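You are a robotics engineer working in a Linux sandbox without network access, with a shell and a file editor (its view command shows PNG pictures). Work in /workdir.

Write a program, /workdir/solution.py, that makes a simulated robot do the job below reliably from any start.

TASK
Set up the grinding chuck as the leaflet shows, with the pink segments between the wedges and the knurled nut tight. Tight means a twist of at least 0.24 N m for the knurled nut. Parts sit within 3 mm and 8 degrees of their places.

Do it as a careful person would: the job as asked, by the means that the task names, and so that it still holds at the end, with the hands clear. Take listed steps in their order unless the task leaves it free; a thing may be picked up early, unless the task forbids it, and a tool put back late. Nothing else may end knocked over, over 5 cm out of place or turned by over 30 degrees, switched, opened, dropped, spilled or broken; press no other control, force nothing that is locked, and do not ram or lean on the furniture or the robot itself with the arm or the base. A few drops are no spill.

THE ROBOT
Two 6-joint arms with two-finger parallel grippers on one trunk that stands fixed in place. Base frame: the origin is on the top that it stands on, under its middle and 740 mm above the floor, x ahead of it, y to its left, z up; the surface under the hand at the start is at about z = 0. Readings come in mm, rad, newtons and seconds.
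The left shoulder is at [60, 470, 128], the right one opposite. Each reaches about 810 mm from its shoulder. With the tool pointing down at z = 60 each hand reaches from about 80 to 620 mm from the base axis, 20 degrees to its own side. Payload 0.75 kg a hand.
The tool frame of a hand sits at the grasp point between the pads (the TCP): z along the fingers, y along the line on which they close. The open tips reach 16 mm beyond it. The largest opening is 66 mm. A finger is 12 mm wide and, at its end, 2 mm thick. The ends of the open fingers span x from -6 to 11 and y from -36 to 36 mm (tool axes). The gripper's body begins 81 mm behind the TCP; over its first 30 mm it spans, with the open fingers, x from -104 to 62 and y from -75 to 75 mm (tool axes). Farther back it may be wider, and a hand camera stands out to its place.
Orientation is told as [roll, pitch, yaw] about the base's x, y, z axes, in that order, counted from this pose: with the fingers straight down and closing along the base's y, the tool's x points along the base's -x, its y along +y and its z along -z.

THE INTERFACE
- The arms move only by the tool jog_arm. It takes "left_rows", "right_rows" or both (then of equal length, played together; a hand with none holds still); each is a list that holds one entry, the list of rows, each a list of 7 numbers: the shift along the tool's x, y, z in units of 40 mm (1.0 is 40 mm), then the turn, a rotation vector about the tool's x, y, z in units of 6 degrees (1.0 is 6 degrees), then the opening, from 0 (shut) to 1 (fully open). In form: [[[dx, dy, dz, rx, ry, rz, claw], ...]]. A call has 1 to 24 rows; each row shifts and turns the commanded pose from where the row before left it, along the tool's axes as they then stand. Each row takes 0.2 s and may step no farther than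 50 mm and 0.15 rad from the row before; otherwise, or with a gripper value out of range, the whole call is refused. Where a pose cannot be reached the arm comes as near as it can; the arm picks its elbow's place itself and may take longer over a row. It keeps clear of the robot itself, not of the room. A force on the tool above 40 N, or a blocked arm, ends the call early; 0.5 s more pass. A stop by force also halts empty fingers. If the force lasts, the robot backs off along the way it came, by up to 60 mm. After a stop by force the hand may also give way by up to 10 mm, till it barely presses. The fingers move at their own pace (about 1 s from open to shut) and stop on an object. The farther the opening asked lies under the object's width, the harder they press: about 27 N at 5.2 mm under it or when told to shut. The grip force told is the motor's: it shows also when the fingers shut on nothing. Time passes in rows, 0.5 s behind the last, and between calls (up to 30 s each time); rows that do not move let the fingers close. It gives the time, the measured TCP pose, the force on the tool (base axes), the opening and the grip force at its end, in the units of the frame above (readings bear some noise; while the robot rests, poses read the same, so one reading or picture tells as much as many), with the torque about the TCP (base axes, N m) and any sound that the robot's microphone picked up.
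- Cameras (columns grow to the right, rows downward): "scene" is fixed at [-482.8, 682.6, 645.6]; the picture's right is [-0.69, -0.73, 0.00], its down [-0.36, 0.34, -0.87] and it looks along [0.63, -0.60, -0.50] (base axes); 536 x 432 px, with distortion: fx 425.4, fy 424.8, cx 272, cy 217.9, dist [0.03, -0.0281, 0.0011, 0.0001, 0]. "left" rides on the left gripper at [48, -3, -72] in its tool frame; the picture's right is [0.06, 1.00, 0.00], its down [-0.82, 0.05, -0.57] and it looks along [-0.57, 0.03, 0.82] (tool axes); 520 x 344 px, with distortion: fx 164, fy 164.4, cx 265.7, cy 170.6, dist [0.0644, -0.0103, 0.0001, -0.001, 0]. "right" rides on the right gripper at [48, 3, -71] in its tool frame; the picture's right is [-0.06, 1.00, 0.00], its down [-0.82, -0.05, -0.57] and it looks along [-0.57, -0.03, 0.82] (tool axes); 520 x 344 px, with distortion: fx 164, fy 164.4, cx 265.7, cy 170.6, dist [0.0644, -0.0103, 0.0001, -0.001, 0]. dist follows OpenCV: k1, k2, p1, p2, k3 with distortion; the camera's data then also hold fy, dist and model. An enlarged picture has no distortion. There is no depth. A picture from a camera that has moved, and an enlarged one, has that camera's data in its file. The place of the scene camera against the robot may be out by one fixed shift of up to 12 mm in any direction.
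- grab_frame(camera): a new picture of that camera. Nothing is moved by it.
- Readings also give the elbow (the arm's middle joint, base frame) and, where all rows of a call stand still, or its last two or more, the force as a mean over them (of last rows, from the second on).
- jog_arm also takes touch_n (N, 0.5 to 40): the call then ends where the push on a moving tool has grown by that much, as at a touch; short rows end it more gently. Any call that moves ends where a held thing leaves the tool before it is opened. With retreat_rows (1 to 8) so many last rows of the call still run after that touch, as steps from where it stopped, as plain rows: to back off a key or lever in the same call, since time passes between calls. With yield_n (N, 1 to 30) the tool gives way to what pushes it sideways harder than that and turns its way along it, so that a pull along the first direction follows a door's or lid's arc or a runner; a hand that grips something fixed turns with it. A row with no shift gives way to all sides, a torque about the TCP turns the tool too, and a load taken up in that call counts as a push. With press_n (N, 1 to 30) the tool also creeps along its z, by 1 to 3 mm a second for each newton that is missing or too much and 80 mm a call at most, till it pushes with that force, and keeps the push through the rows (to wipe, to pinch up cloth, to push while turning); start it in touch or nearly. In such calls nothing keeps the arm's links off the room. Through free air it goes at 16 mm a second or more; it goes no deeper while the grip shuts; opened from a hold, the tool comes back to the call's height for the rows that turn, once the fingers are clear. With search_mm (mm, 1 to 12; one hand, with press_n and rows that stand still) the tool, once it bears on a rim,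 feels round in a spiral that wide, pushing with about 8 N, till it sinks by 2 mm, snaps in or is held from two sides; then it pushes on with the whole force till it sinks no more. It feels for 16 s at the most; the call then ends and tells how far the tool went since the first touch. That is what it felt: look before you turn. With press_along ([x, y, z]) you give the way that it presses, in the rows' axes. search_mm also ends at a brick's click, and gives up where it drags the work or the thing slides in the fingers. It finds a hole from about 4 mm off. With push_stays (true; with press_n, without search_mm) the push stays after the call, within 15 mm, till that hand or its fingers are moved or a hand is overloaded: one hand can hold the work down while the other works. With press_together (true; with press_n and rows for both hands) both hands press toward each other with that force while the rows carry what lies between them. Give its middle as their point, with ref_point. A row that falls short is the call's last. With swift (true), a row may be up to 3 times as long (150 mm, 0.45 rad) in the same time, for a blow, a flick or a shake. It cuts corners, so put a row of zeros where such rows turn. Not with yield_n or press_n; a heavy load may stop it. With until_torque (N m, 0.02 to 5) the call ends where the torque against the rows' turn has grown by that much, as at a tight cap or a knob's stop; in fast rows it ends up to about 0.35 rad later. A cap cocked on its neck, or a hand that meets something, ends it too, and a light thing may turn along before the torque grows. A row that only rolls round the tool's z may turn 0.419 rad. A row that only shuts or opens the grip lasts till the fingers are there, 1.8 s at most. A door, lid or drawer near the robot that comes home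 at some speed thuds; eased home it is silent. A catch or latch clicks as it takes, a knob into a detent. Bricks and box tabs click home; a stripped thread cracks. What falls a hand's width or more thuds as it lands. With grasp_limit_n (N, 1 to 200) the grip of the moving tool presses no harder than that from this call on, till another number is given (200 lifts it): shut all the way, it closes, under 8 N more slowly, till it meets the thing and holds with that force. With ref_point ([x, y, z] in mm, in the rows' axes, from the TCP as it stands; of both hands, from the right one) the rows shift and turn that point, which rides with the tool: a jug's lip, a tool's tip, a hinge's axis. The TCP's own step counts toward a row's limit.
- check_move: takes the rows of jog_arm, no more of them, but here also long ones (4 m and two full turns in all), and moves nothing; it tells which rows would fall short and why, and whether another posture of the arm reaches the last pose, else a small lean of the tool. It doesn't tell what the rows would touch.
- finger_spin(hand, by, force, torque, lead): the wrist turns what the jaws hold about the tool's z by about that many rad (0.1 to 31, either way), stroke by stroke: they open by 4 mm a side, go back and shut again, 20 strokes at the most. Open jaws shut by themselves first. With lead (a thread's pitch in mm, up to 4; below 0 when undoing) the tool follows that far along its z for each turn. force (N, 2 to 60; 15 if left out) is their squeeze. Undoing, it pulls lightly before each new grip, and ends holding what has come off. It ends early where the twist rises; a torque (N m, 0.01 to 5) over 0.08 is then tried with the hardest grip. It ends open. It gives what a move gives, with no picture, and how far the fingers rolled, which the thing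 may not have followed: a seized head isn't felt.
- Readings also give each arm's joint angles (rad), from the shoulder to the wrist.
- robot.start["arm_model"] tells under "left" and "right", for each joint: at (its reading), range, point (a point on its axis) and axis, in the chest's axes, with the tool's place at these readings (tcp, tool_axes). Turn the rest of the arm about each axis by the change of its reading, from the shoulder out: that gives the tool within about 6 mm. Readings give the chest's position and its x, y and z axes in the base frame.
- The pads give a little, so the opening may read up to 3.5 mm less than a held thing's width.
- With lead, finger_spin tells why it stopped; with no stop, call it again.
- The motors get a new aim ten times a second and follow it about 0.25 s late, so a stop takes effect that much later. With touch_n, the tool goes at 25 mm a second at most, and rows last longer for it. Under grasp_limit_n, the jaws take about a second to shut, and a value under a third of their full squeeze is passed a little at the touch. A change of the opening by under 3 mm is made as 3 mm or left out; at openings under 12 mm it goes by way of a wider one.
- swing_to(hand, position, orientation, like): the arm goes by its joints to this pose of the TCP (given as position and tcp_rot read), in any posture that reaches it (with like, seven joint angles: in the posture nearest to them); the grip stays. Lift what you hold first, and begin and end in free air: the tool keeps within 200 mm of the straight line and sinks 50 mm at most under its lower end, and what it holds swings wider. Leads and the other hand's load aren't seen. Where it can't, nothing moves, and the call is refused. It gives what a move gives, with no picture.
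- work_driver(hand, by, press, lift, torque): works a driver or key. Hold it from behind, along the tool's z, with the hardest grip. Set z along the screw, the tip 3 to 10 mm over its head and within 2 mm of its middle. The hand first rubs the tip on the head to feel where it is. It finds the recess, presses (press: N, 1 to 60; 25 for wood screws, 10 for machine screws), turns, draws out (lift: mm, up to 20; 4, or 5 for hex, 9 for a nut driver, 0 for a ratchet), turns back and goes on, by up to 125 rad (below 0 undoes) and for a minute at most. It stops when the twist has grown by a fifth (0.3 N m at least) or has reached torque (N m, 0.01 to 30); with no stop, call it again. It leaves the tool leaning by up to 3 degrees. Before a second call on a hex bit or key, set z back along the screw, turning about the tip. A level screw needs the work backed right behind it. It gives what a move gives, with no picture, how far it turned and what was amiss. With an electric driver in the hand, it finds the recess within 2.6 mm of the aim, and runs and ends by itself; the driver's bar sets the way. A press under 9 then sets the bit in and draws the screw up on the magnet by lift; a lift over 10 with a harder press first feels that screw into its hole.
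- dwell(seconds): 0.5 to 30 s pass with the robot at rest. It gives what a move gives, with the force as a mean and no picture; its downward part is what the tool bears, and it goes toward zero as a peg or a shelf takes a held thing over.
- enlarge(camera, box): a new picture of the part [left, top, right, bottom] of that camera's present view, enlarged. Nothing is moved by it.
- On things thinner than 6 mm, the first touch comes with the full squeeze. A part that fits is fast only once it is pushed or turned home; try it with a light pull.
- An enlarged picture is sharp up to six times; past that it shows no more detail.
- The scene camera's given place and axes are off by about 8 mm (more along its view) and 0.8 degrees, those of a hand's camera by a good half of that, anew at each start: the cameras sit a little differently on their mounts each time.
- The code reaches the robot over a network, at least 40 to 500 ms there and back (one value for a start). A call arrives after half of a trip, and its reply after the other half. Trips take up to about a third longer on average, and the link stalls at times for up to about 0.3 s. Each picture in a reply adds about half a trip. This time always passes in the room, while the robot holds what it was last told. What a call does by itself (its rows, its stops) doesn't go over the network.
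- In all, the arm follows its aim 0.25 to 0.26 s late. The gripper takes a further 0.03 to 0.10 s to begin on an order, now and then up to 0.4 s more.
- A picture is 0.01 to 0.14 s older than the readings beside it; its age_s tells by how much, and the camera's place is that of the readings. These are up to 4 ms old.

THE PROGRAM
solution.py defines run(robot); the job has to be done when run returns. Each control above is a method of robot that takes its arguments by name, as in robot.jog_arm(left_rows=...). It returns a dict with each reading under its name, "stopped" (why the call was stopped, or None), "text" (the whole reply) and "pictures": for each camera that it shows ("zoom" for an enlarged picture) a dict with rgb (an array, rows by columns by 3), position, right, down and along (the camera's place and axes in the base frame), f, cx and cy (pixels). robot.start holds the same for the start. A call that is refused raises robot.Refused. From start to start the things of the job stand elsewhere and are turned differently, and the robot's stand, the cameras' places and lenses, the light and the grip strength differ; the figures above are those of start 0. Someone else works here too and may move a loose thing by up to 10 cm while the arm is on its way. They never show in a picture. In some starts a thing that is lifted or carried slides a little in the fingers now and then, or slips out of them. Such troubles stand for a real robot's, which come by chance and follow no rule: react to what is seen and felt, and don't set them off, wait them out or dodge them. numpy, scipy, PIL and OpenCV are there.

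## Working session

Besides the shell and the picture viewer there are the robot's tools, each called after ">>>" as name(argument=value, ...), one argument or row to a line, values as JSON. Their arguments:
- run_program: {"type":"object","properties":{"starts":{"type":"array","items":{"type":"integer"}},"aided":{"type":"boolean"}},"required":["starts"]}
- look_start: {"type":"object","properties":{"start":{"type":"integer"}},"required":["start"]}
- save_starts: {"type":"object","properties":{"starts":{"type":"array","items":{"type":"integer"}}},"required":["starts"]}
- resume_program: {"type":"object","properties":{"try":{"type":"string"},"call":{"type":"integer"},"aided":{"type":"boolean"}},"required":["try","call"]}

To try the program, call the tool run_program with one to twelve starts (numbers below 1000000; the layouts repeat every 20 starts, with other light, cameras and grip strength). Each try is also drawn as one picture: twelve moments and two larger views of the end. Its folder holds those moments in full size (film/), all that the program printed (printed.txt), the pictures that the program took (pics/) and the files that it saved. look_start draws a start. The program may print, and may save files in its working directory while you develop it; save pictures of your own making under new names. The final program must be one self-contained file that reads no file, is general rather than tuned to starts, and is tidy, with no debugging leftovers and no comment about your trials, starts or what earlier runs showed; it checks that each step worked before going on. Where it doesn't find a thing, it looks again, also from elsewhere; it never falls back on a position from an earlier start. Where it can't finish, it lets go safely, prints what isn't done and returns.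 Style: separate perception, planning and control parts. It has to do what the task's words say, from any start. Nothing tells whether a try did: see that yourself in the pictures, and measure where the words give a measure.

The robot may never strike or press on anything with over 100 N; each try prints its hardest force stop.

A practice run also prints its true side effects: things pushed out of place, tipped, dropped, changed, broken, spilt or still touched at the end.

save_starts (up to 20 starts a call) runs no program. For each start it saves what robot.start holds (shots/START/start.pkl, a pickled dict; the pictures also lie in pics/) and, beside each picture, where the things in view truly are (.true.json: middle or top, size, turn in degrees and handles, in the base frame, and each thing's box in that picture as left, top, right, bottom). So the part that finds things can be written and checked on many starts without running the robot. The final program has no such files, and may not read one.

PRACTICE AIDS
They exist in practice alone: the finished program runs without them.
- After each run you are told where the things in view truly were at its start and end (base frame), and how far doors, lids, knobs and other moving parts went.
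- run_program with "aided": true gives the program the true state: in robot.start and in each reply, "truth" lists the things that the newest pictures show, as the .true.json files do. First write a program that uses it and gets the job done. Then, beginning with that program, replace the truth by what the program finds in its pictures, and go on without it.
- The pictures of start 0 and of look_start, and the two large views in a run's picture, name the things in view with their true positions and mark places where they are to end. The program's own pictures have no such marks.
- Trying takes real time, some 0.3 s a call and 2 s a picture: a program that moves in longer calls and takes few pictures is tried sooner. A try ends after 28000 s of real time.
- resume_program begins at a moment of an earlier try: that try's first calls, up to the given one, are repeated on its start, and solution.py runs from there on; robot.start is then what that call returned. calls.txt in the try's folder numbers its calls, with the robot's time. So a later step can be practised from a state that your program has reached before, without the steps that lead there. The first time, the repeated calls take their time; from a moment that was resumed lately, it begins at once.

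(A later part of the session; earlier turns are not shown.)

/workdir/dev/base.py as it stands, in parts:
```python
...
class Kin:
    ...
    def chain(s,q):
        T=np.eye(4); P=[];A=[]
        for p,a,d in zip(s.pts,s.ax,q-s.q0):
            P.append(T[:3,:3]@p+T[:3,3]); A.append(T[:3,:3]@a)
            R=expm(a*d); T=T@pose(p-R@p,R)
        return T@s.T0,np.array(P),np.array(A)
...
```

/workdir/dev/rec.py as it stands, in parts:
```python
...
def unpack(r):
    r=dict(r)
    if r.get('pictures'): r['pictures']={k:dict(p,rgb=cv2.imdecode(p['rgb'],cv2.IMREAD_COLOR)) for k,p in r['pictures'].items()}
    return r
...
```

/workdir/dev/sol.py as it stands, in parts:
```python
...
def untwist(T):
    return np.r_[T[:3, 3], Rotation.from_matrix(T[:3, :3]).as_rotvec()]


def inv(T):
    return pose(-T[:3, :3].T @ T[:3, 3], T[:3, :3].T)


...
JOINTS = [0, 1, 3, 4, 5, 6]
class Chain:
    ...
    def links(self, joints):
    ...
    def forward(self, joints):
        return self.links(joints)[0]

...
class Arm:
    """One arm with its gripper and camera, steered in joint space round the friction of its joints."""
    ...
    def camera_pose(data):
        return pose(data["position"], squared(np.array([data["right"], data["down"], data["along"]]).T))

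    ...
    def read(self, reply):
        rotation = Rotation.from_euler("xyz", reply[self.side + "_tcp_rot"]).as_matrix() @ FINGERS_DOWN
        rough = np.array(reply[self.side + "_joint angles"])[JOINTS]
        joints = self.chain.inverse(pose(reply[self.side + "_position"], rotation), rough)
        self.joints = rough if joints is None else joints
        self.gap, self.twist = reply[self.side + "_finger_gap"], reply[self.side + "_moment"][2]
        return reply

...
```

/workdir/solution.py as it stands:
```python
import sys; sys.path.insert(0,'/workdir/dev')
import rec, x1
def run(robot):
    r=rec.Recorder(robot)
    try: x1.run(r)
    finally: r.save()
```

```bash
cd /workdir && rm -rf runs/009_start*/pics && sed -i 's/x1.run(r)/x1.run(r,False)/' solution.py && cat > dev/an3.py <<'E'
import sys; sys.path[:0]=['/workdir/dev','/workdir']
import pickle,numpy as np,cv2
from sol import *
import rec
np.set_printoptions(precision=1,suppress=True,linewidth=220)
log,notes=pickle.load(open(sys.argv[1]+'/log.pkl','rb'))
N=[n for n in notes if n['kind']=='follow' and n['side']==sys.argv[2]]
print('want | cmd-start | moved | cmd-end (lag) | err')
for n in N[int(sys.argv[3]):int(sys.argv[4])]:
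    f=lambda v:' '.join(f'{x*1e3:6.1f}' for x in v[:5])
    print(f(n['way'][-1]-n['q0']),'|',f(n['q']-n['q0']),'|',f(n['c']-n['q']),'|',f(n['q']-n['way'][-1]))
# motion between reading and picture
st=rec.unpack(log[0][2])
class R: start=st
a=Arm(R,sys.argv[2]); out=[]
for name,k,r in log[1:]:
    if name in('jog_arm','swing_to'): a.read(r)
    if name=='enlarge' and k['camera']==a.side:
        out.append(untwist(inv(a.chain.forward(a.joints))@a.camera_pose(r['pictures']['zoom'])@inv(a.calibration.nominal_mount))*[1,1,1,1e3,1e3,1e3])
np.set_printoptions(precision=2); print(np.mean(out,0),np.std(out,0),np.abs(out-np.mean(out,0)).max(0))
E
python3 dev/an3.py runs/009_start1 right 12 75
```

```text
want | cmd-start | moved | cmd-end (lag) | err
 -30.7  -23.3  -13.7   64.1  126.5 |  -30.4  -19.6  -16.3   64.4  130.1 |   -0.9  -44.0  -14.7   -0.6    5.5 |    0.3    3.7   -2.6    0.4    3.5
 -63.6  267.7 -539.6  114.6  186.9 |  -63.4  266.2 -531.0  114.0  184.7 |   -1.1   -1.8  -23.8    0.1    8.3 |    0.2   -1.5    8.6   -0.6   -2.2
  -2.4   -0.6  128.7    0.6 -133.0 |   -1.2    0.2  130.4   -0.9 -137.0 |   -2.3   -2.7   -5.9   -0.6    2.6 |    1.2    0.8    1.8   -1.4   -4.0
   2.8    4.3   55.8    1.4  -58.7 |    2.2    3.5   62.0    0.1  -62.6 |    4.2   -1.7  -11.9    1.4    6.1 |   -0.7   -0.8    6.2   -1.4   -3.9
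   0.7    0.8   -6.2    1.4    3.9 |    0.8    5.9  -12.6    3.0   10.9 |    4.0   -7.0  -18.7   -0.4    2.9 |    0.1    5.1   -6.4    1.6    7.0
  -0.1   -2.7   18.9   -1.6  -21.9 |    0.5   -0.2    7.3   -1.5   -9.9 |    0.6  -48.9    2.1   -2.9   -8.6 |    0.6    2.5  -11.6    0.1   11.9
  -0.6    0.2   23.5   -0.1  -26.5 |   -0.3   -1.1   15.4   -0.2  -19.9 |   -2.2  -25.5    5.5   -1.1   -9.3 |    0.3   -1.3   -8.1   -0.1    6.6
  -0.3    4.3   19.6    0.1  -21.0 |   -0.3    1.6   25.4   -2.2  -26.2 |    1.2   -1.8   -4.0    0.9   -1.2 |   -0.0   -2.7    5.8   -2.2   -5.2
   0.0   -7.1 -222.1    2.2  231.3 |   -0.4   -2.4 -225.5   -0.6  231.5 |    1.3   -7.4  -14.0    0.8    1.7 |   -0.4    4.7   -3.5   -2.8    0.3
 -62.3 -447.0  663.9    3.2 -217.1 |  -61.9 -449.5  660.1    1.7 -213.1 |   -2.5  -44.5    4.0    1.8   -7.7 |    0.4   -2.5   -3.8   -1.5    4.0
   2.0   27.1  104.1    1.5 -128.8 |    2.1   18.0  108.5   -0.3 -133.7 |    3.8    0.3   -0.5    3.5   -2.5 |    0.1   -9.1    4.3   -1.8   -4.9
  -0.1    9.1   -4.3    1.8    4.9 |   -0.0   12.3   -4.7    1.8    2.1 |    0.7   -3.6  -14.3    3.1    5.0 |    0.0    3.2   -0.3    0.0   -2.9
  -0.0   -3.2    0.3   -0.0    2.9 |   -0.1   -8.3    1.5    0.5    4.8 |    0.7  -38.7   -8.5    0.5    2.8 |   -0.0   -5.1    1.2    0.5    2.0
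   0.0    5.1   -1.2   -0.5   -2.0 |    0.8    1.8   -1.2   -0.8   -5.9 |   -0.2    1.5  -14.3    1.7    0.3 |    0.8   -3.3   -0.0   -0.3   -3.9
  -0.8    3.3    0.0    0.3    3.9 |   -0.4    0.9    0.4    0.0   -1.3 |   -2.9    2.2   -7.3    0.9    9.3 |    0.4   -2.4    0.4   -0.3   -5.2
  -0.4    2.4   -0.4    0.3    5.2 |    0.5    7.5    0.0    1.1    9.2 |   -0.1   -4.3   -7.0   -0.2    2.6 |    0.9    5.1    0.4    0.8    4.0
  -0.9   -5.1   -0.4   -0.8   -4.0 |   -2.0   -5.5    0.5    1.7   -5.9 |   -1.6  -39.6   -7.4   -0.7    0.6 |   -1.2   -0.4    0.9    2.5   -1.9
   1.0   23.1   34.9   -2.5  -56.5 |    0.7   24.4   34.9   -1.2  -54.5 |    4.2   -2.4    0.4   -2.5   -2.3 |   -0.3    1.3    0.0    1.3    2.0
   0.3    4.0    9.6   -1.3  -16.9 |    0.8    3.8   10.0   -1.5  -16.3 |    0.2   -1.8   -0.0   -2.2   -2.2 |    0.5   -0.1    0.4   -0.2    0.7
  -0.5    5.6    8.9    0.2  -15.5 |   -2.3    6.0    4.6    2.1  -10.2 |   -0.3   -2.3    4.4   -1.7   -7.2 |   -1.8    0.4   -4.3    1.8    5.3
   1.8    5.3   13.3   -1.8  -20.1 |    4.9    6.6   13.7   -4.4  -20.3 |    1.5   -3.4    1.9    0.3   -4.2 |    3.1    1.3    0.4   -2.6   -0.2
  -3.1  -60.3 -154.4    2.6  213.3 |   -2.1  -59.6 -155.2    2.4  214.3 |   -2.3  -41.3  -12.7    0.9    2.0 |    0.9    0.7   -0.8   -0.2    1.1
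 117.4  122.2 -163.3    1.2   39.5 |  115.3  126.7 -164.9    8.7   43.7 |    4.3   -6.4  -11.2   -3.8   -2.1 |   -2.2    4.5   -1.6    7.5    4.2
   2.0   18.0  101.8   -7.5 -126.8 |    4.3   21.4   94.2   -5.0 -120.0 |    1.7   -9.3   10.7   -6.5  -13.5 |    2.3    3.5   -7.6    2.5    6.8
  -2.3   -3.5    7.6   -2.5   -6.8 |   -3.0   -4.0   13.2   -5.5  -12.6 |   -1.7  -44.5    4.3   -3.0   -7.0 |   -0.7   -0.5    5.6   -3.0   -5.7
   0.7    0.5   -5.6    3.0    5.7 |    0.6   -1.5    1.4   -1.2   -3.3 |    2.4  -25.0  -17.8    1.1    7.3 |   -0.1   -2.1    7.0   -4.2   -9.0
   0.1    2.1   -7.0    4.2    9.0 |    0.1    0.9  -12.7    0.8   13.0 |    0.1   -7.3  -10.5    3.6    1.2 |    0.1   -1.2   -5.7   -3.5    4.0
  -0.1    1.2    5.7    3.5   -4.0 |   -0.3    1.1    8.2    6.0   -7.8 |    0.6   -7.6    4.5   -0.5   -5.6 |   -0.2   -0.2    2.5    2.5   -3.8
  -3.3   25.1   26.5   -2.5  -50.2 |   -2.4   20.4   29.1   -4.0  -50.5 |   -2.7   -2.9    3.1   -2.5   -6.9 |    0.9   -4.7    2.6   -1.5   -0.3
  -0.9    4.7   -2.6    1.5    0.3 |   -0.9    2.1   -2.7   -0.0    0.6 |   -2.4   -2.2  -14.2    2.7   -2.3 |   -0.0   -2.6   -0.1   -1.5    0.2
   0.0    2.6    0.1    1.5   -0.2 |   -0.0    3.1   -0.1    5.0   -1.8 |   -0.1   -4.1   -5.0   -1.4    0.1 |   -0.1    0.5   -0.1    3.5   -1.5
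   0.1   -0.5    0.1   -3.5    1.5 |   -0.3   -0.7    0.7   -0.3    5.0 |    0.1  -22.5   -5.8   -6.5    0.1 |   -0.3   -0.2    0.6    3.3    3.5
   0.3    0.2   -0.6   -3.3   -3.5 |   -0.5    0.4   -2.0   -3.0  -11.5 |    0.3  -23.5  -12.8   -5.3    0.2 |   -0.8    0.2   -1.4    0.3   -8.0
   0.8   -0.2    1.4   -0.3    8.0 |    0.3   -0.5    8.5   -1.3    5.1 |    2.6  -22.6   -2.7   -1.2    5.3 |   -0.5   -0.4    7.1   -1.0   -2.9
   0.5    0.4   -7.1    1.0    2.9 |   -0.5    0.6   -7.5    4.6    6.0 |    3.5  -23.7  -14.1   -3.4    0.8 |   -1.0    0.2   -0.4    3.5    3.1
   1.0   -0.2    0.4   -3.5   -3.1 |    0.3   -0.1   -0.9   -5.0   -4.4 |    3.7  -23.0   -6.1   -4.3   -2.2 |   -0.7    0.1   -1.3   -1.5   -1.2
   0.7   -0.1    1.3    1.5    1.2 |    3.1   -1.2    1.9   -2.0   -1.2 |    0.9  -21.9   -0.4    1.9    5.1 |    2.4   -1.1    0.6   -3.5   -2.4
  -2.4    6.0    8.8    3.5  -11.9 |   -3.4    6.3    5.5    5.6   -8.4 |   -1.4   -4.1    3.2   -2.0   -6.0 |   -1.0    0.3   -3.3    2.0    3.5
   1.0    4.9   12.4   -2.0  -17.8 |    0.0    5.9    8.8   -2.0  -15.3 |    3.5   -5.0    5.0   -5.0   -6.7 |   -1.0    1.0   -3.5   -0.0    2.5
   1.0    4.3   12.3    0.0  -16.7 |    0.9    5.0   13.2    0.0  -18.2 |    3.0   -5.2    2.3   -2.9   -3.9 |   -0.0    0.7    0.9    0.0   -1.6
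   0.0  -55.1 -153.8   -0.0  208.9 |    1.4  -53.7 -150.3   -3.2  208.4 |   -0.6  -44.4  -16.6    0.3    3.5 |    1.3    1.4    3.4   -3.2   -0.5
-161.0  232.1 -428.4    3.1  192.1 | -157.7  226.3 -416.5    1.3  185.1 |   -4.9    2.2  -28.0    0.9   10.4 |    3.3   -5.8   11.9   -1.8   -7.0
  -3.7    6.6  120.2    1.8 -125.9 |   -3.0    8.8  120.5   -1.9 -125.7 |   -5.4   -0.4   -5.1    4.4   -1.0 |    0.7    2.2    0.3   -3.6    0.1
  -0.7   -2.2   -0.3    3.6   -0.1 |   -1.8    0.5   -2.6    4.5    2.2 |   -4.1  -47.3  -13.4    2.8    2.2 |   -1.1    2.7   -2.3    0.8    2.3
  -5.3    0.8   63.1   -0.8  -66.6 |   -6.6    8.2   54.4    0.9  -62.0 |   -3.3   -7.5    3.6   -0.6   -5.5 |   -1.4    7.3   -8.7    1.7    4.6
   1.4   -7.3    8.7   -1.7   -4.6 |    0.6   -3.1    4.8   -4.9   -3.2 |    2.6  -53.2    5.1    0.6   -5.6 |   -0.7    4.2   -3.9   -3.2    1.4
   0.7   -4.2    3.9    3.2   -1.4 |    0.2    0.7   -2.6    9.4    3.5 |    3.1  -56.9    9.7   -2.7   -9.9 |   -0.6    4.9   -6.5    6.2    4.9
   0.6   -4.9    6.5   -6.2   -4.9 |    0.7   -4.2    2.2   -6.2   -1.4 |    2.7  -55.1   10.2   -1.0  -10.5 |    0.1    0.8   -4.3   -0.0    3.5
  -0.1    2.0   16.3    0.0  -18.3 |   -0.0   -0.1   25.4    1.4  -27.9 |   -0.4   -4.6   -1.4   -1.9    1.2 |    0.1   -2.1    9.1    1.4   -9.7
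  -0.1    5.1    2.4   -1.4   -4.9 |   -0.0    0.1   11.7   -0.5  -10.9 |   -0.4   -0.2   -5.9   -2.0    2.1 |    0.0   -5.1    9.3    1.0   -6.0
  -0.0    8.4    1.7   -1.0   -8.4 |    0.0   14.9    2.2   -0.8   -5.1 |   -0.5   -9.4   -1.0   -0.0   -4.7 |    0.0    6.5    0.5    0.2    3.3
  -0.0  -24.7 -202.9   -0.2  217.3 |   -1.5  -25.8 -215.6    1.4  221.8 |    1.0  -29.0  -12.7   -2.2    4.8 |   -1.4   -1.1  -12.7    1.6    4.4
-411.7 -1220.0 1146.0   -2.8   83.6 | -414.5 -1247.3 1143.9   -6.4   88.4 |   -0.9  -17.1    4.7    2.1    0.4 |   -2.8  -27.3   -2.1   -3.5    4.8
[-1.2  -0.22 -0.05 -1.93  0.19 -0.88] [0.48 0.46 0.18 0.93 0.73 0.73] [1.31 0.98 0.39 2.23 1.62 1.78]
```

>>> run_program(
  starts=[22,25,26,27,29,30,34,35,37,38],
  aided=true,
)

```text
start 22: the program ran to its end; ended at 109 s after 75 calls; force stops 0; side effects: none; picture: runs/010_start22/film.png
truly, at the start (base frame, mm): steel wedge middle [31.0, -162.0, 11.0], turned -7.0 degrees; grinding segment middle [27.0, 138.0, 32.0], turned 28.0 degrees; steel wedge middle [82.0, -206.0, 11.0], turned -16.0 degrees; grinding segment middle [23.0, 206.0, 32.0], turned -9.0 degrees; steel wedge middle [86.0, -261.0, 11.0], turned 3.0 degrees; grinding segment middle [48.0, 339.0, 32.0], turned -15.0 degrees; steel wedge middle [203.0, -129.0, 11.0], turned -22.0 degrees; grinding segment middle [215.0, 147.0, 32.0], turned -35.0 degrees; steel wedge middle [130.0, -230.0, 11.0], turned -33.0 degrees; grinding segment middle [161.0, 191.0, 32.0], turned -20.0 degrees; steel wedge middle [112.0, -318.0, 11.0], turned -27.0 degrees; grinding segment middle [139.0, 259.0, 32.0], turned -82.0 degrees; star clamp middle [257.0, 308.0, 8.0], turned 161.0 degrees; thick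 washer middle [139.0, -129.0, 4.0], turned -36.0 degrees; knurled nut middle [213.0, -241.0, 8.0], turned -69.0 degrees; leaflet middle [376.0, -49.0, 133.0], turned -87.0 degrees
truly, at the end (base frame, mm): steel wedge middle [31.0, -162.0, 11.0], turned -7.0 degrees; grinding segment middle [27.0, 138.0, 32.0], turned 28.0 degrees; steel wedge middle [82.0, -206.0, 11.0], turned -16.0 degrees; grinding segment middle [23.0, 206.0, 32.0], turned -9.0 degrees; steel wedge middle [86.0, -261.0, 11.0], turned 3.0 degrees; grinding segment middle [48.0, 339.0, 32.0], turned -15.0 degrees; steel wedge middle [203.0, -129.0, 11.0], turned -22.0 degrees; grinding segment middle [215.0, 147.0, 32.0], turned -35.0 degrees; steel wedge middle [130.0, -230.0, 11.0], turned -33.0 degrees; grinding segment middle [161.0, 191.0, 32.0], turned -20.0 degrees; steel wedge middle [112.0, -318.0, 11.0], turned -27.0 degrees; grinding segment middle [139.0, 259.0, 32.0], turned -82.0 degrees; star clamp middle [257.0, 308.0, 8.0], turned 161.0 degrees; thick washer middle [139.0, -129.0, 4.0], turned -36.0 degrees; knurled nut middle [213.0, -241.0, 8.0], turned -69.0 degrees; leaflet middle [376.0, -49.0, 133.0], turned -87.0 degrees

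start 25: the program ran to its end; ended at 102 s after 75 calls; force stops 0; side effects: none; picture: runs/010_start25/film.png
truly, at the start (base frame, mm): steel wedge middle [39.0, -145.0, 11.0], turned -11.0 degrees; grinding segment middle [-3.0, 112.0, 32.0], turned 26.0 degrees; steel wedge middle [61.0, -210.0, 11.0], turned 19.0 degrees; grinding segment middle [167.0, 268.0, 32.0], turned 11.0 degrees; steel wedge middle [-23.0, -192.0, 11.0], turned -2.0 degrees; grinding segment middle [-3.0, 227.0, 32.0], turned -20.0 degrees; steel wedge middle [154.0, -112.0, 11.0], turned -15.0 degrees; grinding segment middle [81.0, 122.0, 32.0], turned -46.0 degrees; steel wedge middle [122.0, -222.0, 11.0], turned -14.0 degrees; grinding segment middle [76.0, 237.0, 32.0], turned -84.0 degrees; steel wedge middle [152.0, -341.0, 11.0], turned -6.0 degrees; grinding segment middle [17.0, 292.0, 32.0], turned -157.0 degrees; star clamp middle [295.0, 320.0, 8.0], turned 116.0 degrees; thick washer middle [11.0, -253.0, 4.0], turned 117.0 degrees; knurled nut middle [213.0, -241.0, 8.0], turned -71.0 degrees; leaflet middle [378.0, -114.0, 133.0], turned -87.0 degrees
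truly, at the end (base frame, mm): steel wedge middle [39.0, -145.0, 11.0], turned -11.0 degrees; grinding segment middle [-3.0, 112.0, 32.0], turned 26.0 degrees; steel wedge middle [61.0, -210.0, 11.0], turned 19.0 degrees; grinding segment middle [167.0, 268.0, 32.0], turned 11.0 degrees; steel wedge middle [-23.0, -192.0, 11.0], turned -2.0 degrees; grinding segment middle [-3.0, 227.0, 32.0], turned -20.0 degrees; steel wedge middle [154.0, -112.0, 11.0], turned -15.0 degrees; grinding segment middle [81.0, 122.0, 32.0], turned -46.0 degrees; steel wedge middle [122.0, -222.0, 11.0], turned -14.0 degrees; grinding segment middle [76.0, 237.0, 32.0], turned -84.0 degrees; steel wedge middle [152.0, -341.0, 11.0], turned -6.0 degrees; grinding segment middle [17.0, 292.0, 32.0], turned -157.0 degrees; star clamp middle [295.0, 320.0, 8.0], turned 116.0 degrees; thick washer middle [11.0, -253.0, 4.0], turned 117.0 degrees; knurled nut middle [213.0, -241.0, 8.0], turned -71.0 degrees; leaflet middle [378.0, -114.0, 133.0], turned -87.0 degrees

start 26: the program ran to its end; ended at 101 s after 75 calls; force stops 0; side effects: none; picture: runs/010_start26/film.png
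truly, at the start (base frame, mm): steel wedge middle [27.0, -79.0, 11.0], turned 97.0 degrees; grinding segment middle [32.0, 132.0, 32.0], turned 20.0 degrees; steel wedge middle [6.0, -164.0, 11.0], turned 62.0 degrees; grinding segment middle [30.0, 243.0, 32.0], turned -19.0 degrees; steel wedge middle [-8.0, -291.0, 11.0], turned 32.0 degrees; grinding segment middle [2.0, 308.0, 32.0], turned 18.0 degrees; steel wedge middle [74.0, -144.0, 11.0], turned 20.0 degrees; grinding segment middle [91.0, 127.0, 32.0], turned -22.0 degrees; steel wedge middle [141.0, -231.0, 11.0], turned 121.0 degrees; grinding segment middle [150.0, 137.0, 32.0], turned -25.0 degrees; steel wedge middle [131.0, -287.0, 11.0], turned 3.0 degrees; grinding segment middle [74.0, 201.0, 32.0], turned -4.0 degrees; star clamp middle [200.0, 263.0, 8.0], turned 72.0 degrees; thick washer middle [370.0, -266.0, 4.0], turned -14.0 degrees; knurled nut middle [243.0, -222.0, 8.0], turned -105.0 degrees
truly, at the end (base frame, mm): steel wedge middle [27.0, -79.0, 11.0], turned 97.0 degrees; grinding segment middle [32.0, 132.0, 32.0], turned 20.0 degrees; steel wedge middle [6.0, -164.0, 11.0], turned 62.0 degrees; grinding segment middle [30.0, 243.0, 32.0], turned -19.0 degrees; steel wedge middle [-8.0, -291.0, 11.0], turned 32.0 degrees; grinding segment middle [2.0, 308.0, 32.0], turned 18.0 degrees; steel wedge middle [74.0, -144.0, 11.0], turned 20.0 degrees; grinding segment middle [91.0, 127.0, 32.0], turned -22.0 degrees; steel wedge middle [141.0, -231.0, 11.0], turned 121.0 degrees; grinding segment middle [150.0, 137.0, 32.0], turned -25.0 degrees; steel wedge middle [131.0, -287.0, 11.0], turned 3.0 degrees; grinding segment middle [74.0, 201.0, 32.0], turned -4.0 degrees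; star clamp middle [200.0, 263.0, 8.0], turned 72.0 degrees; thick washer middle [370.0, -266.0, 4.0], turned -14.0 degrees; knurled nut middle [243.0, -222.0, 8.0], turned -105.0 degrees; chuck body middle [165.0, 0.0, 34.0], turned -90.0 degrees

start 27: the program ran to its end; ended at 130 s after 76 calls; force stops 0; side effects: none; picture: runs/010_start27/film.png
truly, at the start (base frame, mm): steel wedge middle [41.0, -89.0, 11.0], turned 85.0 degrees; grinding segment middle [20.0, 120.0, 32.0], turned -12.0 degrees; steel wedge middle [80.0, -159.0, 11.0], turned 17.0 degrees; grinding segment middle [148.0, 140.0, 32.0], turned 1.0 degrees; steel wedge middle [48.0, -288.0, 11.0], turned -14.0 degrees; grinding segment middle [22.0, 289.0, 32.0], turned 21.0 degrees; steel wedge middle [157.0, -167.0, 11.0], turned 46.0 degrees; grinding segment middle [96.0, 131.0, 32.0], turned -16.0 degrees; steel wedge middle [89.0, -228.0, 11.0], turned -11.0 degrees; grinding segment middle [212.0, 184.0, 32.0], turned -32.0 degrees; steel wedge middle [222.0, -223.0, 11.0], turned -45.0 degrees; grinding segment middle [4.0, 226.0, 32.0], turned -10.0 degrees; star clamp middle [224.0, 327.0, 8.0], turned 45.0 degrees; thick washer middle [-9.0, -227.0, 4.0], turned 22.0 degrees; knurled nut middle [187.0, -281.0, 8.0], turned 141.0 degrees; leaflet middle [371.0, -43.0, 133.0], turned -91.0 degrees
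truly, at the end (base frame, mm): steel wedge middle [41.0, -89.0, 11.0], turned 85.0 degrees; grinding segment middle [20.0, 120.0, 32.0], turned -12.0 degrees; steel wedge middle [80.0, -159.0, 11.0], turned 17.0 degrees; grinding segment middle [148.0, 140.0, 32.0], turned 1.0 degrees; steel wedge middle [48.0, -288.0, 11.0], turned -14.0 degrees; grinding segment middle [22.0, 289.0, 32.0], turned 21.0 degrees; steel wedge middle [157.0, -167.0, 11.0], turned 46.0 degrees; grinding segment middle [96.0, 131.0, 32.0], turned -16.0 degrees; steel wedge middle [89.0, -228.0, 11.0], turned -11.0 degrees; grinding segment middle [212.0, 184.0, 32.0], turned -32.0 degrees; steel wedge middle [222.0, -223.0, 11.0], turned -45.0 degrees; grinding segment middle [4.0, 226.0, 32.0], turned -10.0 degrees; star clamp middle [224.0, 327.0, 8.0], turned 45.0 degrees; thick washer middle [-9.0, -227.0, 4.0], turned 22.0 degrees; knurled nut middle [187.0, -281.0, 8.0], turned 141.0 degrees; leaflet middle [371.0, -43.0, 133.0], turned -91.0 degrees

start 29: the program ran to its end; ended at 114 s after 76 calls; force stops 0; side effects: none; picture: runs/010_start29/film.png
truly, at the start (base frame, mm): steel wedge middle [60.0, -152.0, 11.0], turned 92.0 degrees; grinding segment middle [4.0, 124.0, 32.0], turned 27.0 degrees; steel wedge middle [22.0, -202.0, 11.0], turned 6.0 degrees; grinding segment middle [18.0, 222.0, 32.0], turned 8.0 degrees; steel wedge middle [174.0, -337.0, 11.0], turned -3.0 degrees; grinding segment middle [21.0, 325.0, 32.0], turned -1.0 degrees; steel wedge middle [139.0, -156.0, 11.0], turned -48.0 degrees; grinding segment middle [61.0, 124.0, 32.0], turned -37.0 degrees; steel wedge middle [115.0, -208.0, 11.0], turned 14.0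 degrees; grinding segment middle [174.0, 120.0, 32.0], turned -3.0 degrees; steel wedge middle [178.0, -242.0, 11.0], turned -43.0 degrees; grinding segment middle [147.0, 332.0, 32.0], turned -24.0 degrees; star clamp middle [274.0, 323.0, 8.0], turned -31.0 degrees; thick washer middle [-12.0, -88.0, 4.0], turned -165.0 degrees; knurled nut middle [217.0, -132.0, 8.0], turned -125.0 degrees; leaflet middle [372.0, -10.0, 133.0], turned -92.0 degrees
truly, at the end (base frame, mm): steel wedge middle [60.0, -152.0, 11.0], turned 92.0 degrees; grinding segment middle [4.0, 124.0, 32.0], turned 27.0 degrees; steel wedge middle [22.0, -202.0, 11.0], turned 6.0 degrees; grinding segment middle [18.0, 222.0, 32.0], turned 8.0 degrees; steel wedge middle [174.0, -337.0, 11.0], turned -3.0 degrees; grinding segment middle [21.0, 325.0, 32.0], turned -1.0 degrees; steel wedge middle [139.0, -156.0, 11.0], turned -48.0 degrees; grinding segment middle [61.0, 124.0, 32.0], turned -37.0 degrees; steel wedge middle [115.0, -208.0, 11.0], turned 14.0 degrees; grinding segment middle [174.0, 120.0, 32.0], turned -3.0 degrees; steel wedge middle [178.0, -242.0, 11.0], turned -43.0 degrees; grinding segment middle [147.0, 332.0, 32.0], turned -24.0 degrees; star clamp middle [274.0, 323.0, 8.0], turned -31.0 degrees; thick washer middle [-12.0, -88.0, 4.0], turned -165.0 degrees; knurled nut middle [217.0, -132.0, 8.0], turned -125.0 degrees; leaflet middle [372.0, -10.0, 133.0], turned -92.0 degrees

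start 30: the program ran to its end; ended at 128 s after 75 calls; force stops 0; side effects: none; picture: runs/010_start30/film.png
truly, at the start (base frame, mm): steel wedge middle [46.0, -115.0, 11.0], turned 137.0 degrees; grinding segment middle [51.0, 91.0, 32.0], turned -179.0 degrees; steel wedge middle [53.0, -202.0, 11.0], turned 139.0 degrees; grinding segment middle [0.0, 148.0, 32.0], turned -2.0 degrees; steel wedge middle [-2.0, -229.0, 11.0], turned -80.0 degrees; grinding segment middle [48.0, 236.0, 32.0], turned -17.0 degrees; steel wedge middle [204.0, -218.0, 11.0], turned 22.0 degrees; grinding segment middle [101.0, 80.0, 32.0], turned -16.0 degrees; steel wedge middle [67.0, -267.0, 11.0], turned 86.0 degrees; grinding segment middle [159.0, 94.0, 32.0], turned -7.0 degrees; steel wedge middle [228.0, -381.0, 11.0], turned -13.0 degrees; grinding segment middle [-4.0, 222.0, 32.0], turned 18.0 degrees; star clamp middle [203.0, 232.0, 8.0], turned -81.0 degrees; thick washer middle [221.0, -164.0, 4.0], turned -99.0 degrees; knurled nut middle [172.0, -278.0, 8.0], turned -83.0 degrees; leaflet middle [369.0, -131.0, 133.0], turned -87.0 degrees
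truly, at the end (base frame, mm): steel wedge middle [46.0, -115.0, 11.0], turned 137.0 degrees; grinding segment middle [51.0, 91.0, 32.0], turned -179.0 degrees; steel wedge middle [53.0, -202.0, 11.0], turned 139.0 degrees; grinding segment middle [0.0, 148.0, 32.0], turned -2.0 degrees; steel wedge middle [-2.0, -229.0, 11.0], turned -80.0 degrees; grinding segment middle [48.0, 236.0, 32.0], turned -17.0 degrees; steel wedge middle [204.0, -218.0, 11.0], turned 22.0 degrees; grinding segment middle [101.0, 80.0, 32.0], turned -16.0 degrees; steel wedge middle [67.0, -267.0, 11.0], turned 86.0 degrees; grinding segment middle [159.0, 94.0, 32.0], turned -7.0 degrees; steel wedge middle [228.0, -381.0, 11.0], turned -13.0 degrees; grinding segment middle [-4.0, 222.0, 32.0], turned 18.0 degrees; star clamp middle [203.0, 232.0, 8.0], turned -81.0 degrees; thick washer middle [221.0, -164.0, 4.0], turned -99.0 degrees; knurled nut middle [172.0, -278.0, 8.0], turned -83.0 degrees; leaflet middle [369.0, -131.0, 133.0], turned -87.0 degrees

start 34: the program ran to its end; ended at 133 s after 75 calls; force stops 0; side effects: none; picture: runs/010_start34/film.png
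truly, at the start (base frame, mm): steel wedge middle [22.0, -106.0, 11.0], turned 27.0 degrees; grinding segment middle [34.0, 78.0, 32.0], turned -15.0 degrees; steel wedge middle [172.0, -209.0, 11.0], turned -1.0 degrees; grinding segment middle [20.0, 244.0, 32.0], turned 12.0 degrees; steel wedge middle [58.0, -254.0, 11.0], turned 19.0 degrees; grinding segment middle [155.0, 237.0, 32.0], turned 5.0 degrees; steel wedge middle [112.0, -124.0, 11.0], turned -125.0 degrees; grinding segment middle [206.0, 182.0, 32.0], turned -109.0 degrees; steel wedge middle [168.0, -124.0, 11.0], turned -28.0 degrees; grinding segment middle [25.0, 179.0, 32.0], turned -24.0 degrees; steel wedge middle [130.0, -297.0, 11.0], turned -19.0 degrees; grinding segment middle [158.0, 332.0, 32.0], turned -8.0 degrees; star clamp middle [270.0, 332.0, 8.0], turned 113.0 degrees; thick washer middle [276.0, -318.0, 4.0], turned -20.0 degrees; knurled nut middle [228.0, -242.0, 8.0], turned -75.0 degrees
truly, at the end (base frame, mm): steel wedge middle [22.0, -106.0, 11.0], turned 27.0 degrees; grinding segment middle [34.0, 78.0, 32.0], turned -15.0 degrees; steel wedge middle [172.0, -209.0, 11.0], turned -1.0 degrees; grinding segment middle [20.0, 244.0, 32.0], turned 12.0 degrees; steel wedge middle [58.0, -254.0, 11.0], turned 19.0 degrees; grinding segment middle [155.0, 237.0, 32.0], turned 5.0 degrees; steel wedge middle [112.0, -124.0, 11.0], turned -125.0 degrees; grinding segment middle [206.0, 182.0, 32.0], turned -109.0 degrees; steel wedge middle [168.0, -124.0, 11.0], turned -28.0 degrees; grinding segment middle [25.0, 179.0, 32.0], turned -24.0 degrees; steel wedge middle [130.0, -297.0, 11.0], turned -19.0 degrees; grinding segment middle [158.0, 332.0, 32.0],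 turned -8.0 degrees; star clamp middle [270.0, 332.0, 8.0], turned 113.0 degrees; thick washer middle [276.0, -318.0, 4.0], turned -20.0 degrees; knurled nut middle [228.0, -242.0, 8.0], turned -75.0 degrees; chuck body middle [165.0, 0.0, 34.0], turned -90.0 degrees

start 35: the program ran to its end; ended at 106 s after 76 calls; force stops 0; side effects: none; picture: runs/010_start35/film.png
truly, at the start (base frame, mm): steel wedge middle [164.0, -112.0, 11.0], turned 137.0 degrees; grinding segment middle [5.0, 159.0, 32.0], turned -8.0 degrees; steel wedge middle [67.0, -179.0, 11.0], turned 30.0 degrees; grinding segment middle [0.0, 96.0, 32.0], turned 3.0 degrees; steel wedge middle [10.0, -260.0, 11.0], turned 33.0 degrees; grinding segment middle [-9.0, 317.0, 32.0], turned 4.0 degrees; steel wedge middle [107.0, -126.0, 11.0], turned 13.0 degrees; grinding segment middle [145.0, 214.0, 32.0], turned -4.0 degrees; steel wedge middle [240.0, -193.0, 11.0], turned 27.0 degrees; grinding segment middle [138.0, 148.0, 32.0], turned 31.0 degrees; steel wedge middle [170.0, -183.0, 11.0], turned -32.0 degrees; grinding segment middle [83.0, 238.0, 32.0], turned 40.0 degrees; star clamp middle [236.0, 293.0, 8.0], turned 92.0 degrees; thick washer middle [41.0, -68.0, 4.0], turned -14.0 degrees; knurled nut middle [264.0, -290.0, 8.0], turned -62.0 degrees; leaflet middle [384.0, -20.0, 133.0], turned -92.0 degrees
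truly, at the end (base frame, mm): steel wedge middle [164.0, -112.0, 11.0], turned 137.0 degrees; grinding segment middle [5.0, 159.0, 32.0], turned -8.0 degrees; steel wedge middle [67.0, -179.0, 11.0], turned 30.0 degrees; grinding segment middle [0.0, 96.0, 32.0], turned 3.0 degrees; steel wedge middle [10.0, -260.0, 11.0], turned 33.0 degrees; grinding segment middle [-9.0, 317.0, 32.0], turned 4.0 degrees; steel wedge middle [107.0, -126.0, 11.0], turned 13.0 degrees; grinding segment middle [145.0, 214.0, 32.0], turned -4.0 degrees; steel wedge middle [240.0, -193.0, 11.0], turned 27.0 degrees; grinding segment middle [138.0, 148.0, 32.0], turned 31.0 degrees; steel wedge middle [170.0, -183.0, 11.0], turned -32.0 degrees; grinding segment middle [83.0, 238.0, 32.0], turned 40.0 degrees; star clamp middle [236.0, 293.0, 8.0], turned 92.0 degrees; thick washer middle [41.0, -68.0, 4.0], turned -14.0 degrees; knurled nut middle [264.0, -290.0, 8.0], turned -62.0 degrees; leaflet middle [384.0, -20.0, 133.0], turned -92.0 degrees

start 37: the program ran to its end; ended at 106 s after 76 calls; force stops 0; side effects: none; picture: runs/010_start37/film.png
truly, at the start (base frame, mm): grinding segment middle [14.0, 82.0, 32.0], turned -10.0 degrees; steel wedge middle [189.0, -259.0, 11.0], turned -25.0 degrees; grinding segment middle [24.0, 172.0, 32.0], turned 21.0 degrees; steel wedge middle [45.0, -297.0, 11.0], turned -178.0 degrees; grinding segment middle [35.0, 254.0, 32.0], turned -25.0 degrees; steel wedge middle [220.0, -141.0, 11.0], turned -78.0 degrees; grinding segment middle [97.0, 124.0, 32.0], turned -23.0 degrees; steel wedge middle [80.0, -211.0, 11.0], turned -11.0 degrees; grinding segment middle [98.0, 200.0, 32.0], turned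 3.0 degrees; steel wedge middle [33.0, -207.0, 11.0], turned -5.0 degrees; grinding segment middle [23.0, 328.0, 32.0], turned -8.0 degrees; star clamp middle [201.0, 213.0, 8.0], turned -92.0 degrees; thick washer middle [310.0, -286.0, 4.0], turned -127.0 degrees; knurled nut middle [245.0, -260.0, 8.0], turned -86.0 degrees; leaflet middle [390.0, 18.0, 133.0], turned -89.0 degrees; chuck body middle [165.0, 0.0, 34.0], turned -90.0 degrees
truly, at the end (base frame, mm): steel wedge middle [52.0, -81.0, 11.0], turned -37.0 degrees; grinding segment middle [14.0, 82.0, 32.0], turned -10.0 degrees; steel wedge middle [189.0, -259.0, 11.0], turned -25.0 degrees; grinding segment middle [24.0, 172.0, 32.0], turned 21.0 degrees; steel wedge middle [45.0, -297.0, 11.0], turned -178.0 degrees; grinding segment middle [35.0, 254.0, 32.0], turned -25.0 degrees; steel wedge middle [220.0, -141.0, 11.0], turned -78.0 degrees; grinding segment middle [97.0, 124.0, 32.0], turned -23.0 degrees; steel wedge middle [80.0, -211.0, 11.0], turned -11.0 degrees; grinding segment middle [98.0, 200.0, 32.0], turned 3.0 degrees; steel wedge middle [33.0, -207.0, 11.0], turned -5.0 degrees; grinding segment middle [23.0, 328.0, 32.0], turned -8.0 degrees; star clamp middle [201.0, 213.0, 8.0], turned -92.0 degrees; thick washer middle [310.0, -286.0, 4.0], turned -127.0 degrees; knurled nut middle [245.0, -260.0, 8.0], turned -86.0 degrees; chuck body middle [165.0, 0.0, 34.0], turned -90.0 degrees

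start 38: the program ran to its end; ended at 101 s after 76 calls; force stops 0; side effects: none; picture: runs/010_start38/film.png
truly, at the start (base frame, mm): steel wedge middle [37.0, -118.0, 11.0], turned 26.0 degrees; grinding segment middle [14.0, 114.0, 32.0], turned -109.0 degrees; steel wedge middle [44.0, -232.0, 11.0], turned 14.0 degrees; grinding segment middle [44.0, 180.0, 32.0], turned -25.0 degrees; steel wedge middle [3.0, -204.0, 11.0], turned 1.0 degrees; grinding segment middle [-9.0, 195.0, 32.0], turned -27.0 degrees; steel wedge middle [177.0, -169.0, 11.0], turned 19.0 degrees; grinding segment middle [143.0, 130.0, 32.0], turned 3.0 degrees; steel wedge middle [229.0, -150.0, 11.0], turned -125.0 degrees; grinding segment middle [204.0, 134.0, 32.0], turned -18.0 degrees; steel wedge middle [143.0, -310.0, 11.0], turned -60.0 degrees; grinding segment middle [1.0, 259.0, 32.0], turned -21.0 degrees; star clamp middle [198.0, 247.0, 8.0], turned 0.0 degrees; thick washer middle [205.0, -246.0, 4.0], turned 168.0 degrees; knurled nut middle [262.0, -242.0, 8.0], turned -69.0 degrees; leaflet middle [387.0, 30.0, 133.0], turned -88.0 degrees
truly, at the end (base frame, mm): steel wedge middle [37.0, -118.0, 11.0], turned 26.0 degrees; grinding segment middle [14.0, 114.0, 32.0], turned -109.0 degrees; steel wedge middle [44.0, -232.0, 11.0], turned 14.0 degrees; grinding segment middle [44.0, 180.0, 32.0], turned -25.0 degrees; steel wedge middle [3.0, -204.0, 11.0], turned 1.0 degrees; grinding segment middle [-9.0, 195.0, 32.0], turned -27.0 degrees; steel wedge middle [177.0, -169.0, 11.0], turned 19.0 degrees; grinding segment middle [143.0, 130.0, 32.0], turned 3.0 degrees; steel wedge middle [229.0, -150.0, 11.0], turned -125.0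 degrees; grinding segment middle [204.0, 134.0, 32.0], turned -18.0 degrees; steel wedge middle [143.0, -310.0, 11.0], turned -60.0 degrees; grinding segment middle [1.0, 259.0, 32.0], turned -21.0 degrees; star clamp middle [198.0, 247.0, 8.0], turned 0.0 degrees; thick washer middle [205.0, -246.0, 4.0], turned 168.0 degrees; knurled nut middle [262.0, -242.0, 8.0], turned -69.0 degrees; leaflet middle [387.0, 30.0, 133.0], turned -88.0 degrees
```

```bash
cd /workdir; rm -rf runs/010_start*/pics; cat > dev/an4.py <<'E'
import sys; sys.path[:0]=['/workdir/dev','/workdir']
import pickle,numpy as np,cv2
from sol import *
import rec
np.set_printoptions(precision=2,suppress=True,linewidth=220)
for run in('009_start1','009_start3'):
  log,notes=pickle.load(open(f'runs/{run}/log.pkl','rb'))
  class R: start=rec.unpack(log[0][2])
  for side in('right','left'):
    a=Arm(R,side); N=[n for n in notes if n['kind']=='follow' and n['side']==side][13:-1]
    rows=[]
    for p,n in zip(N,N[1:]):
        mv=(n['q']-n['q0'])*1e3; lag=(n['c']-n['q'])*1e3; w=np.sign(n['way'][-1]-n['q0'])
        if abs(mv[2])>3 and abs(mv[4])>3:
            T=a.chain.forward(n['q']); d=a.chain.forward(n['c'])[:3,3]-T[:3,3]; dc=a.chain.forward(n['c'])[:3,3]-a.chain.forward(n['c0'])[:3,3]
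            d0=a.chain.forward(n['c0'])[:3,3]-a.chain.forward(n['q0'])[:3,3]
            r=log[n['call']][2]
            rows.append([lag[2],lag[4],np.sign(mv[2]),np.sign(mv[4]),lag[1]+23,(p['c']-p['q'])[1]*1e3+23,np.clip(dc[2],-30,30),d[2],d0[2],np.log(abs(mv[2]))*np.sign(mv[2]),n['q'][1],n['q'][2]])
    A=np.array(rows); print(run,side,len(A))
    for cols in([2,3],[2,3,4],[2,3,5],[2,3,6],[2,3,8],[2,3,9],[2,3,10,11],[2,3,4,5,6,9]):
        X=np.c_[np.ones(len(A)),A[:,cols]]; c=np.linalg.lstsq(X,A[:,:2],rcond=None)[0]; r=A[:,:2]-X@c
        print('  ',cols,c[:,0],c[:,1],'rms',r.std(0),'sum',r.sum(1).std().round(2))
E
python3 dev/an4.py
```

```text
009_start1 right 33
   [2, 3] [-7.14  6.34 -1.9 ] [-0.67  1.25  4.7 ] rms [4.85 4.  ] sum 2.01
   [2, 3, 4] [-6.28  6.1  -2.48 -0.11] [-1.4   1.45  5.18  0.09] rms [4.49 3.69] sum 1.99
   [2, 3, 5] [-7.17  6.36 -1.88  0.  ] [-0.61  1.22  4.66 -0.01] rms [4.85 4.  ] sum 2.01
   [2, 3, 6] [-7.13  6.87 -2.07  0.06] [-0.68  0.88  4.81 -0.04] rms [4.71 3.92] sum 1.98
   [2, 3, 8] [-6.69  6.46 -1.76 -0.05] [-0.92  1.18  4.62  0.03] rms [4.83 3.99] sum 2.0
   [2, 3, 9] [-7.32  7.32 -2.06 -0.3 ] [-0.63  1.04  4.73  0.07] rms [4.83 4.  ] sum 1.99
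   [2, 3, 10, 11] [-16.84   5.13  -2.57  -1.26   8.4 ] [ 8.04  2.16  5.18 -0.73 -6.8 ] rms [4.3  3.69] sum 1.89
   [2, 3, 4, 5, 6, 9] [-6.22  6.73 -2.71 -0.14  0.   -0.04 -0.33] [-1.56  1.48  5.29  0.15 -0.02  0.08  0.2 ] rms [4.45 3.63] sum 1.95
009_start1 left 36
   [2, 3] [-4.37  6.94 -1.29] [-1.59 -1.06  2.61] rms [4.86 3.94] sum 2.93
   [2, 3, 4] [-4.32  6.7  -1.84 -0.1 ] [-1.64 -0.85  3.09  0.08] rms [4.56 3.67] sum 2.92
   [2, 3, 5] [-4.41  7.12 -1.09 -0.05] [-1.6  -1.03  2.64 -0.01] rms [4.8  3.94] sum 2.79
   [2, 3, 6] [-4.42  6.73 -0.71 -0.07] [-1.58 -1.    2.43  0.02] rms [4.76 3.93] sum 2.85
   [2, 3, 8] [-5.36  7.1  -1.12  0.08] [-1.75 -1.04  2.64  0.01] rms [4.81 3.94] sum 2.82
   [2, 3, 9] [-4.33  6.52 -1.12  0.18] [-1.63 -0.6   2.43 -0.2 ] rms [4.85 3.93] sum 2.93
   [2, 3, 10, 11] [-43.66   6.57  -0.92  41.67  15.31] [ 3.44 -1.07  2.62 -8.6  -0.65] rms [4.23 3.79] sum 2.54
   [2, 3, 4, 5, 6, 9] [-4.74  8.52 -1.59 -0.29  0.14 -0.41 -1.77] [-1.37 -1.75  2.94  0.22 -0.15  0.31  1.2 ] rms [3.44 2.97] sum 2.67
009_start3 right 37
   [2, 3] [-6.58  4.64 -4.64] [-0.9  -2.15  2.15] rms [4.24 4.11] sum 1.72
   [2, 3, 4] [-6.31  4.83 -4.83 -0.07] [-1.08 -2.28  2.28  0.05] rms [4.02 4.01] sum 1.65
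   [2, 3, 5] [-6.68  4.62 -4.62  0.02] [-0.69 -2.11  2.11 -0.05] rms [4.21 3.97] sum 1.62
   [2, 3, 6] [-6.61  4.77 -4.77  0.02] [-0.86 -2.38  2.38 -0.04] rms [4.22 4.06] sum 1.69
   [2, 3, 8] [-6.05  4.63 -4.63 -0.05] [-1.98 -2.13  2.13  0.1 ] rms [4.2  3.94] sum 1.61
   [2, 3, 9] [-6.25  3.31 -3.31  0.76] [-1.29 -0.6   0.6  -0.89] rms [4.11 3.92] sum 1.71
   [2, 3, 10, 11] [-35.12   4.18  -4.18  18.83  15.93] [ 28.61  -1.68   1.68 -18.68 -16.8 ] rms [4.01 3.79] sum 1.7
   [2, 3, 4, 5, 6, 9] [-6.11  3.66 -3.66 -0.16  0.11 -0.14  0.27] [-1.24 -0.74  0.74  0.09 -0.1   0.07 -0.66] rms [3.66 3.6 ] sum 1.43
009_start3 left 36
   [2, 3] [-5.44  7.43  0.19] [-1.34  0.17  1.33] rms [4.17 3.95] sum 1.62
   [2, 3, 4] [-5.15  7.67 -0.   -0.11] [-1.58 -0.02  1.5   0.09] rms [3.65 3.58] sum 1.58
   [2, 3, 5] [-5.68  7.81  0.36  0.05] [-1.02 -0.33  1.12 -0.07] rms [4.07 3.77] sum 1.59
   [2, 3, 6] [-5.46  7.68  0.19  0.02] [-1.31 -0.14  1.34 -0.02] rms [4.16 3.94] sum 1.61
   [2, 3, 8] [-4.82  7.69  0.37 -0.06] [-2.35 -0.24  1.05  0.1 ] rms [4.13 3.86] sum 1.58
   [2, 3, 9] [-4.83  2.94  0.89  1.43] [-1.97  4.79  0.62 -1.47] rms [3.72 3.45] sum 1.61
   [2, 3, 10, 11] [ 28.43   8.04  -0.31 -25.36 -17.47] [-31.97  -0.32   1.73  24.59  15.03] rms [3.95 3.82] sum 1.53
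   [2, 3, 4, 5, 6, 9] [-5.07  4.63  0.58 -0.16  0.1  -0.13  0.67] [-1.69  3.4   0.73  0.12 -0.1   0.09 -0.98] rms [2.95 2.77] sum 1.52
```

```bash
cd /workdir && cat > dev/an5.py <<'E'
import sys; sys.path[:0]=['/workdir/dev','/workdir']
import pickle,numpy as np,cv2,glob
from sol import *
import rec
np.set_printoptions(precision=2,suppress=True,linewidth=220)
rows=[];dq=[]
for i,run in enumerate(sorted(sum([glob.glob(f'runs/{p}*') for p in sys.argv[1:]],[]))):
  log,notes=pickle.load(open(f'{run}/log.pkl','rb'))
  class R: start=rec.unpack(log[0][2])
  for k,side in enumerate(('right','left')):
    a=Arm(R,side); N=[n for n in notes if n['kind']=='follow' and n['side']==side][2:]
    for n in N:
        T,P,A=a.chain.links(n['q']); h=lambda v:np.linalg.norm(v[:2])
        w=n['way']; mv=(w[-1]-(w[-2] if len(w)>1 else n['q0']))
        rows.append(np.r_[2*i+k,h(P[4]-P[0])/100,h(P[4]-P[2])/100,(n['c']-n['q'])*1e3,np.sign(mv)*(np.abs(n['q']-n['q0'])>0.004),np.abs(n['q']-n['q0'])])
        dq.append(n['q']-np.array(log[n['call']][2][side+'_joint angles'])[JOINTS])
A=np.array(rows); print(len(A),'ik vs joint reading',np.std(dq,0)*1e3)
for j in range(6):
    m=A[:,9+j]!=0; B=A[m]; s=B[:,9+j]; f=B[:,1] if j!=2 else B[:,2]
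    X=np.c_[np.ones(len(B)),f,s,s*f]; c=np.linalg.lstsq(X,B[:,3+j],rcond=None)[0]; r=B[:,3+j]-X@c
    per=np.array([np.linalg.lstsq(X[B[:,0]==g][:,[0,2]],r[B[:,0]==g],rcond=None)[0] for g in np.unique(B[:,0])])
    big=B[:,15+j]>0.05
    print(j,len(B),c,'rms',r.std().round(2),'per arm sd',per.std(0),'big/small width',(r*s)[big].mean().round(1),(r*s)[~big].mean().round(1),'range',f.min().round(1),f.max().round(1))
E
python3 dev/an5.py 009 010
```

```text
496 ik vs joint reading [0.79 0.87 1.32 0.82 1.17 1.  ]
0 313 [ 0.9  -0.19  2.22  0.01] rms 2.37 per arm sd [1.01 0.77] big/small width 0.1 -0.1 range 1.6 5.4
1 359 [ 4.31 -5.96  6.08  2.76] rms 3.15 per arm sd [1.14 1.24] big/small width 0.4 -0.5 range 1.6 5.4
2 427 [ 44.08 -16.95 -33.6   13.92] rms 4.91 per arm sd [1.86 1.5 ] big/small width 0.4 -0.8 range 2.8 3.0
3 266 [ 1.15 -0.27  0.57  0.3 ] rms 2.4 per arm sd [0.79 0.8 ] big/small width 0.6 -1.0 range 1.6 5.4
4 431 [-1.82  0.39  4.95 -0.31] rms 4.18 per arm sd [1.41 1.5 ] big/small width 0.5 -0.8 range 1.6 5.4
5 335 [ 1.41 -0.29  4.05 -0.06] rms 3.59 per arm sd [1.52 1.26] big/small width 0.3 -1.4 range 1.6 5.4
```

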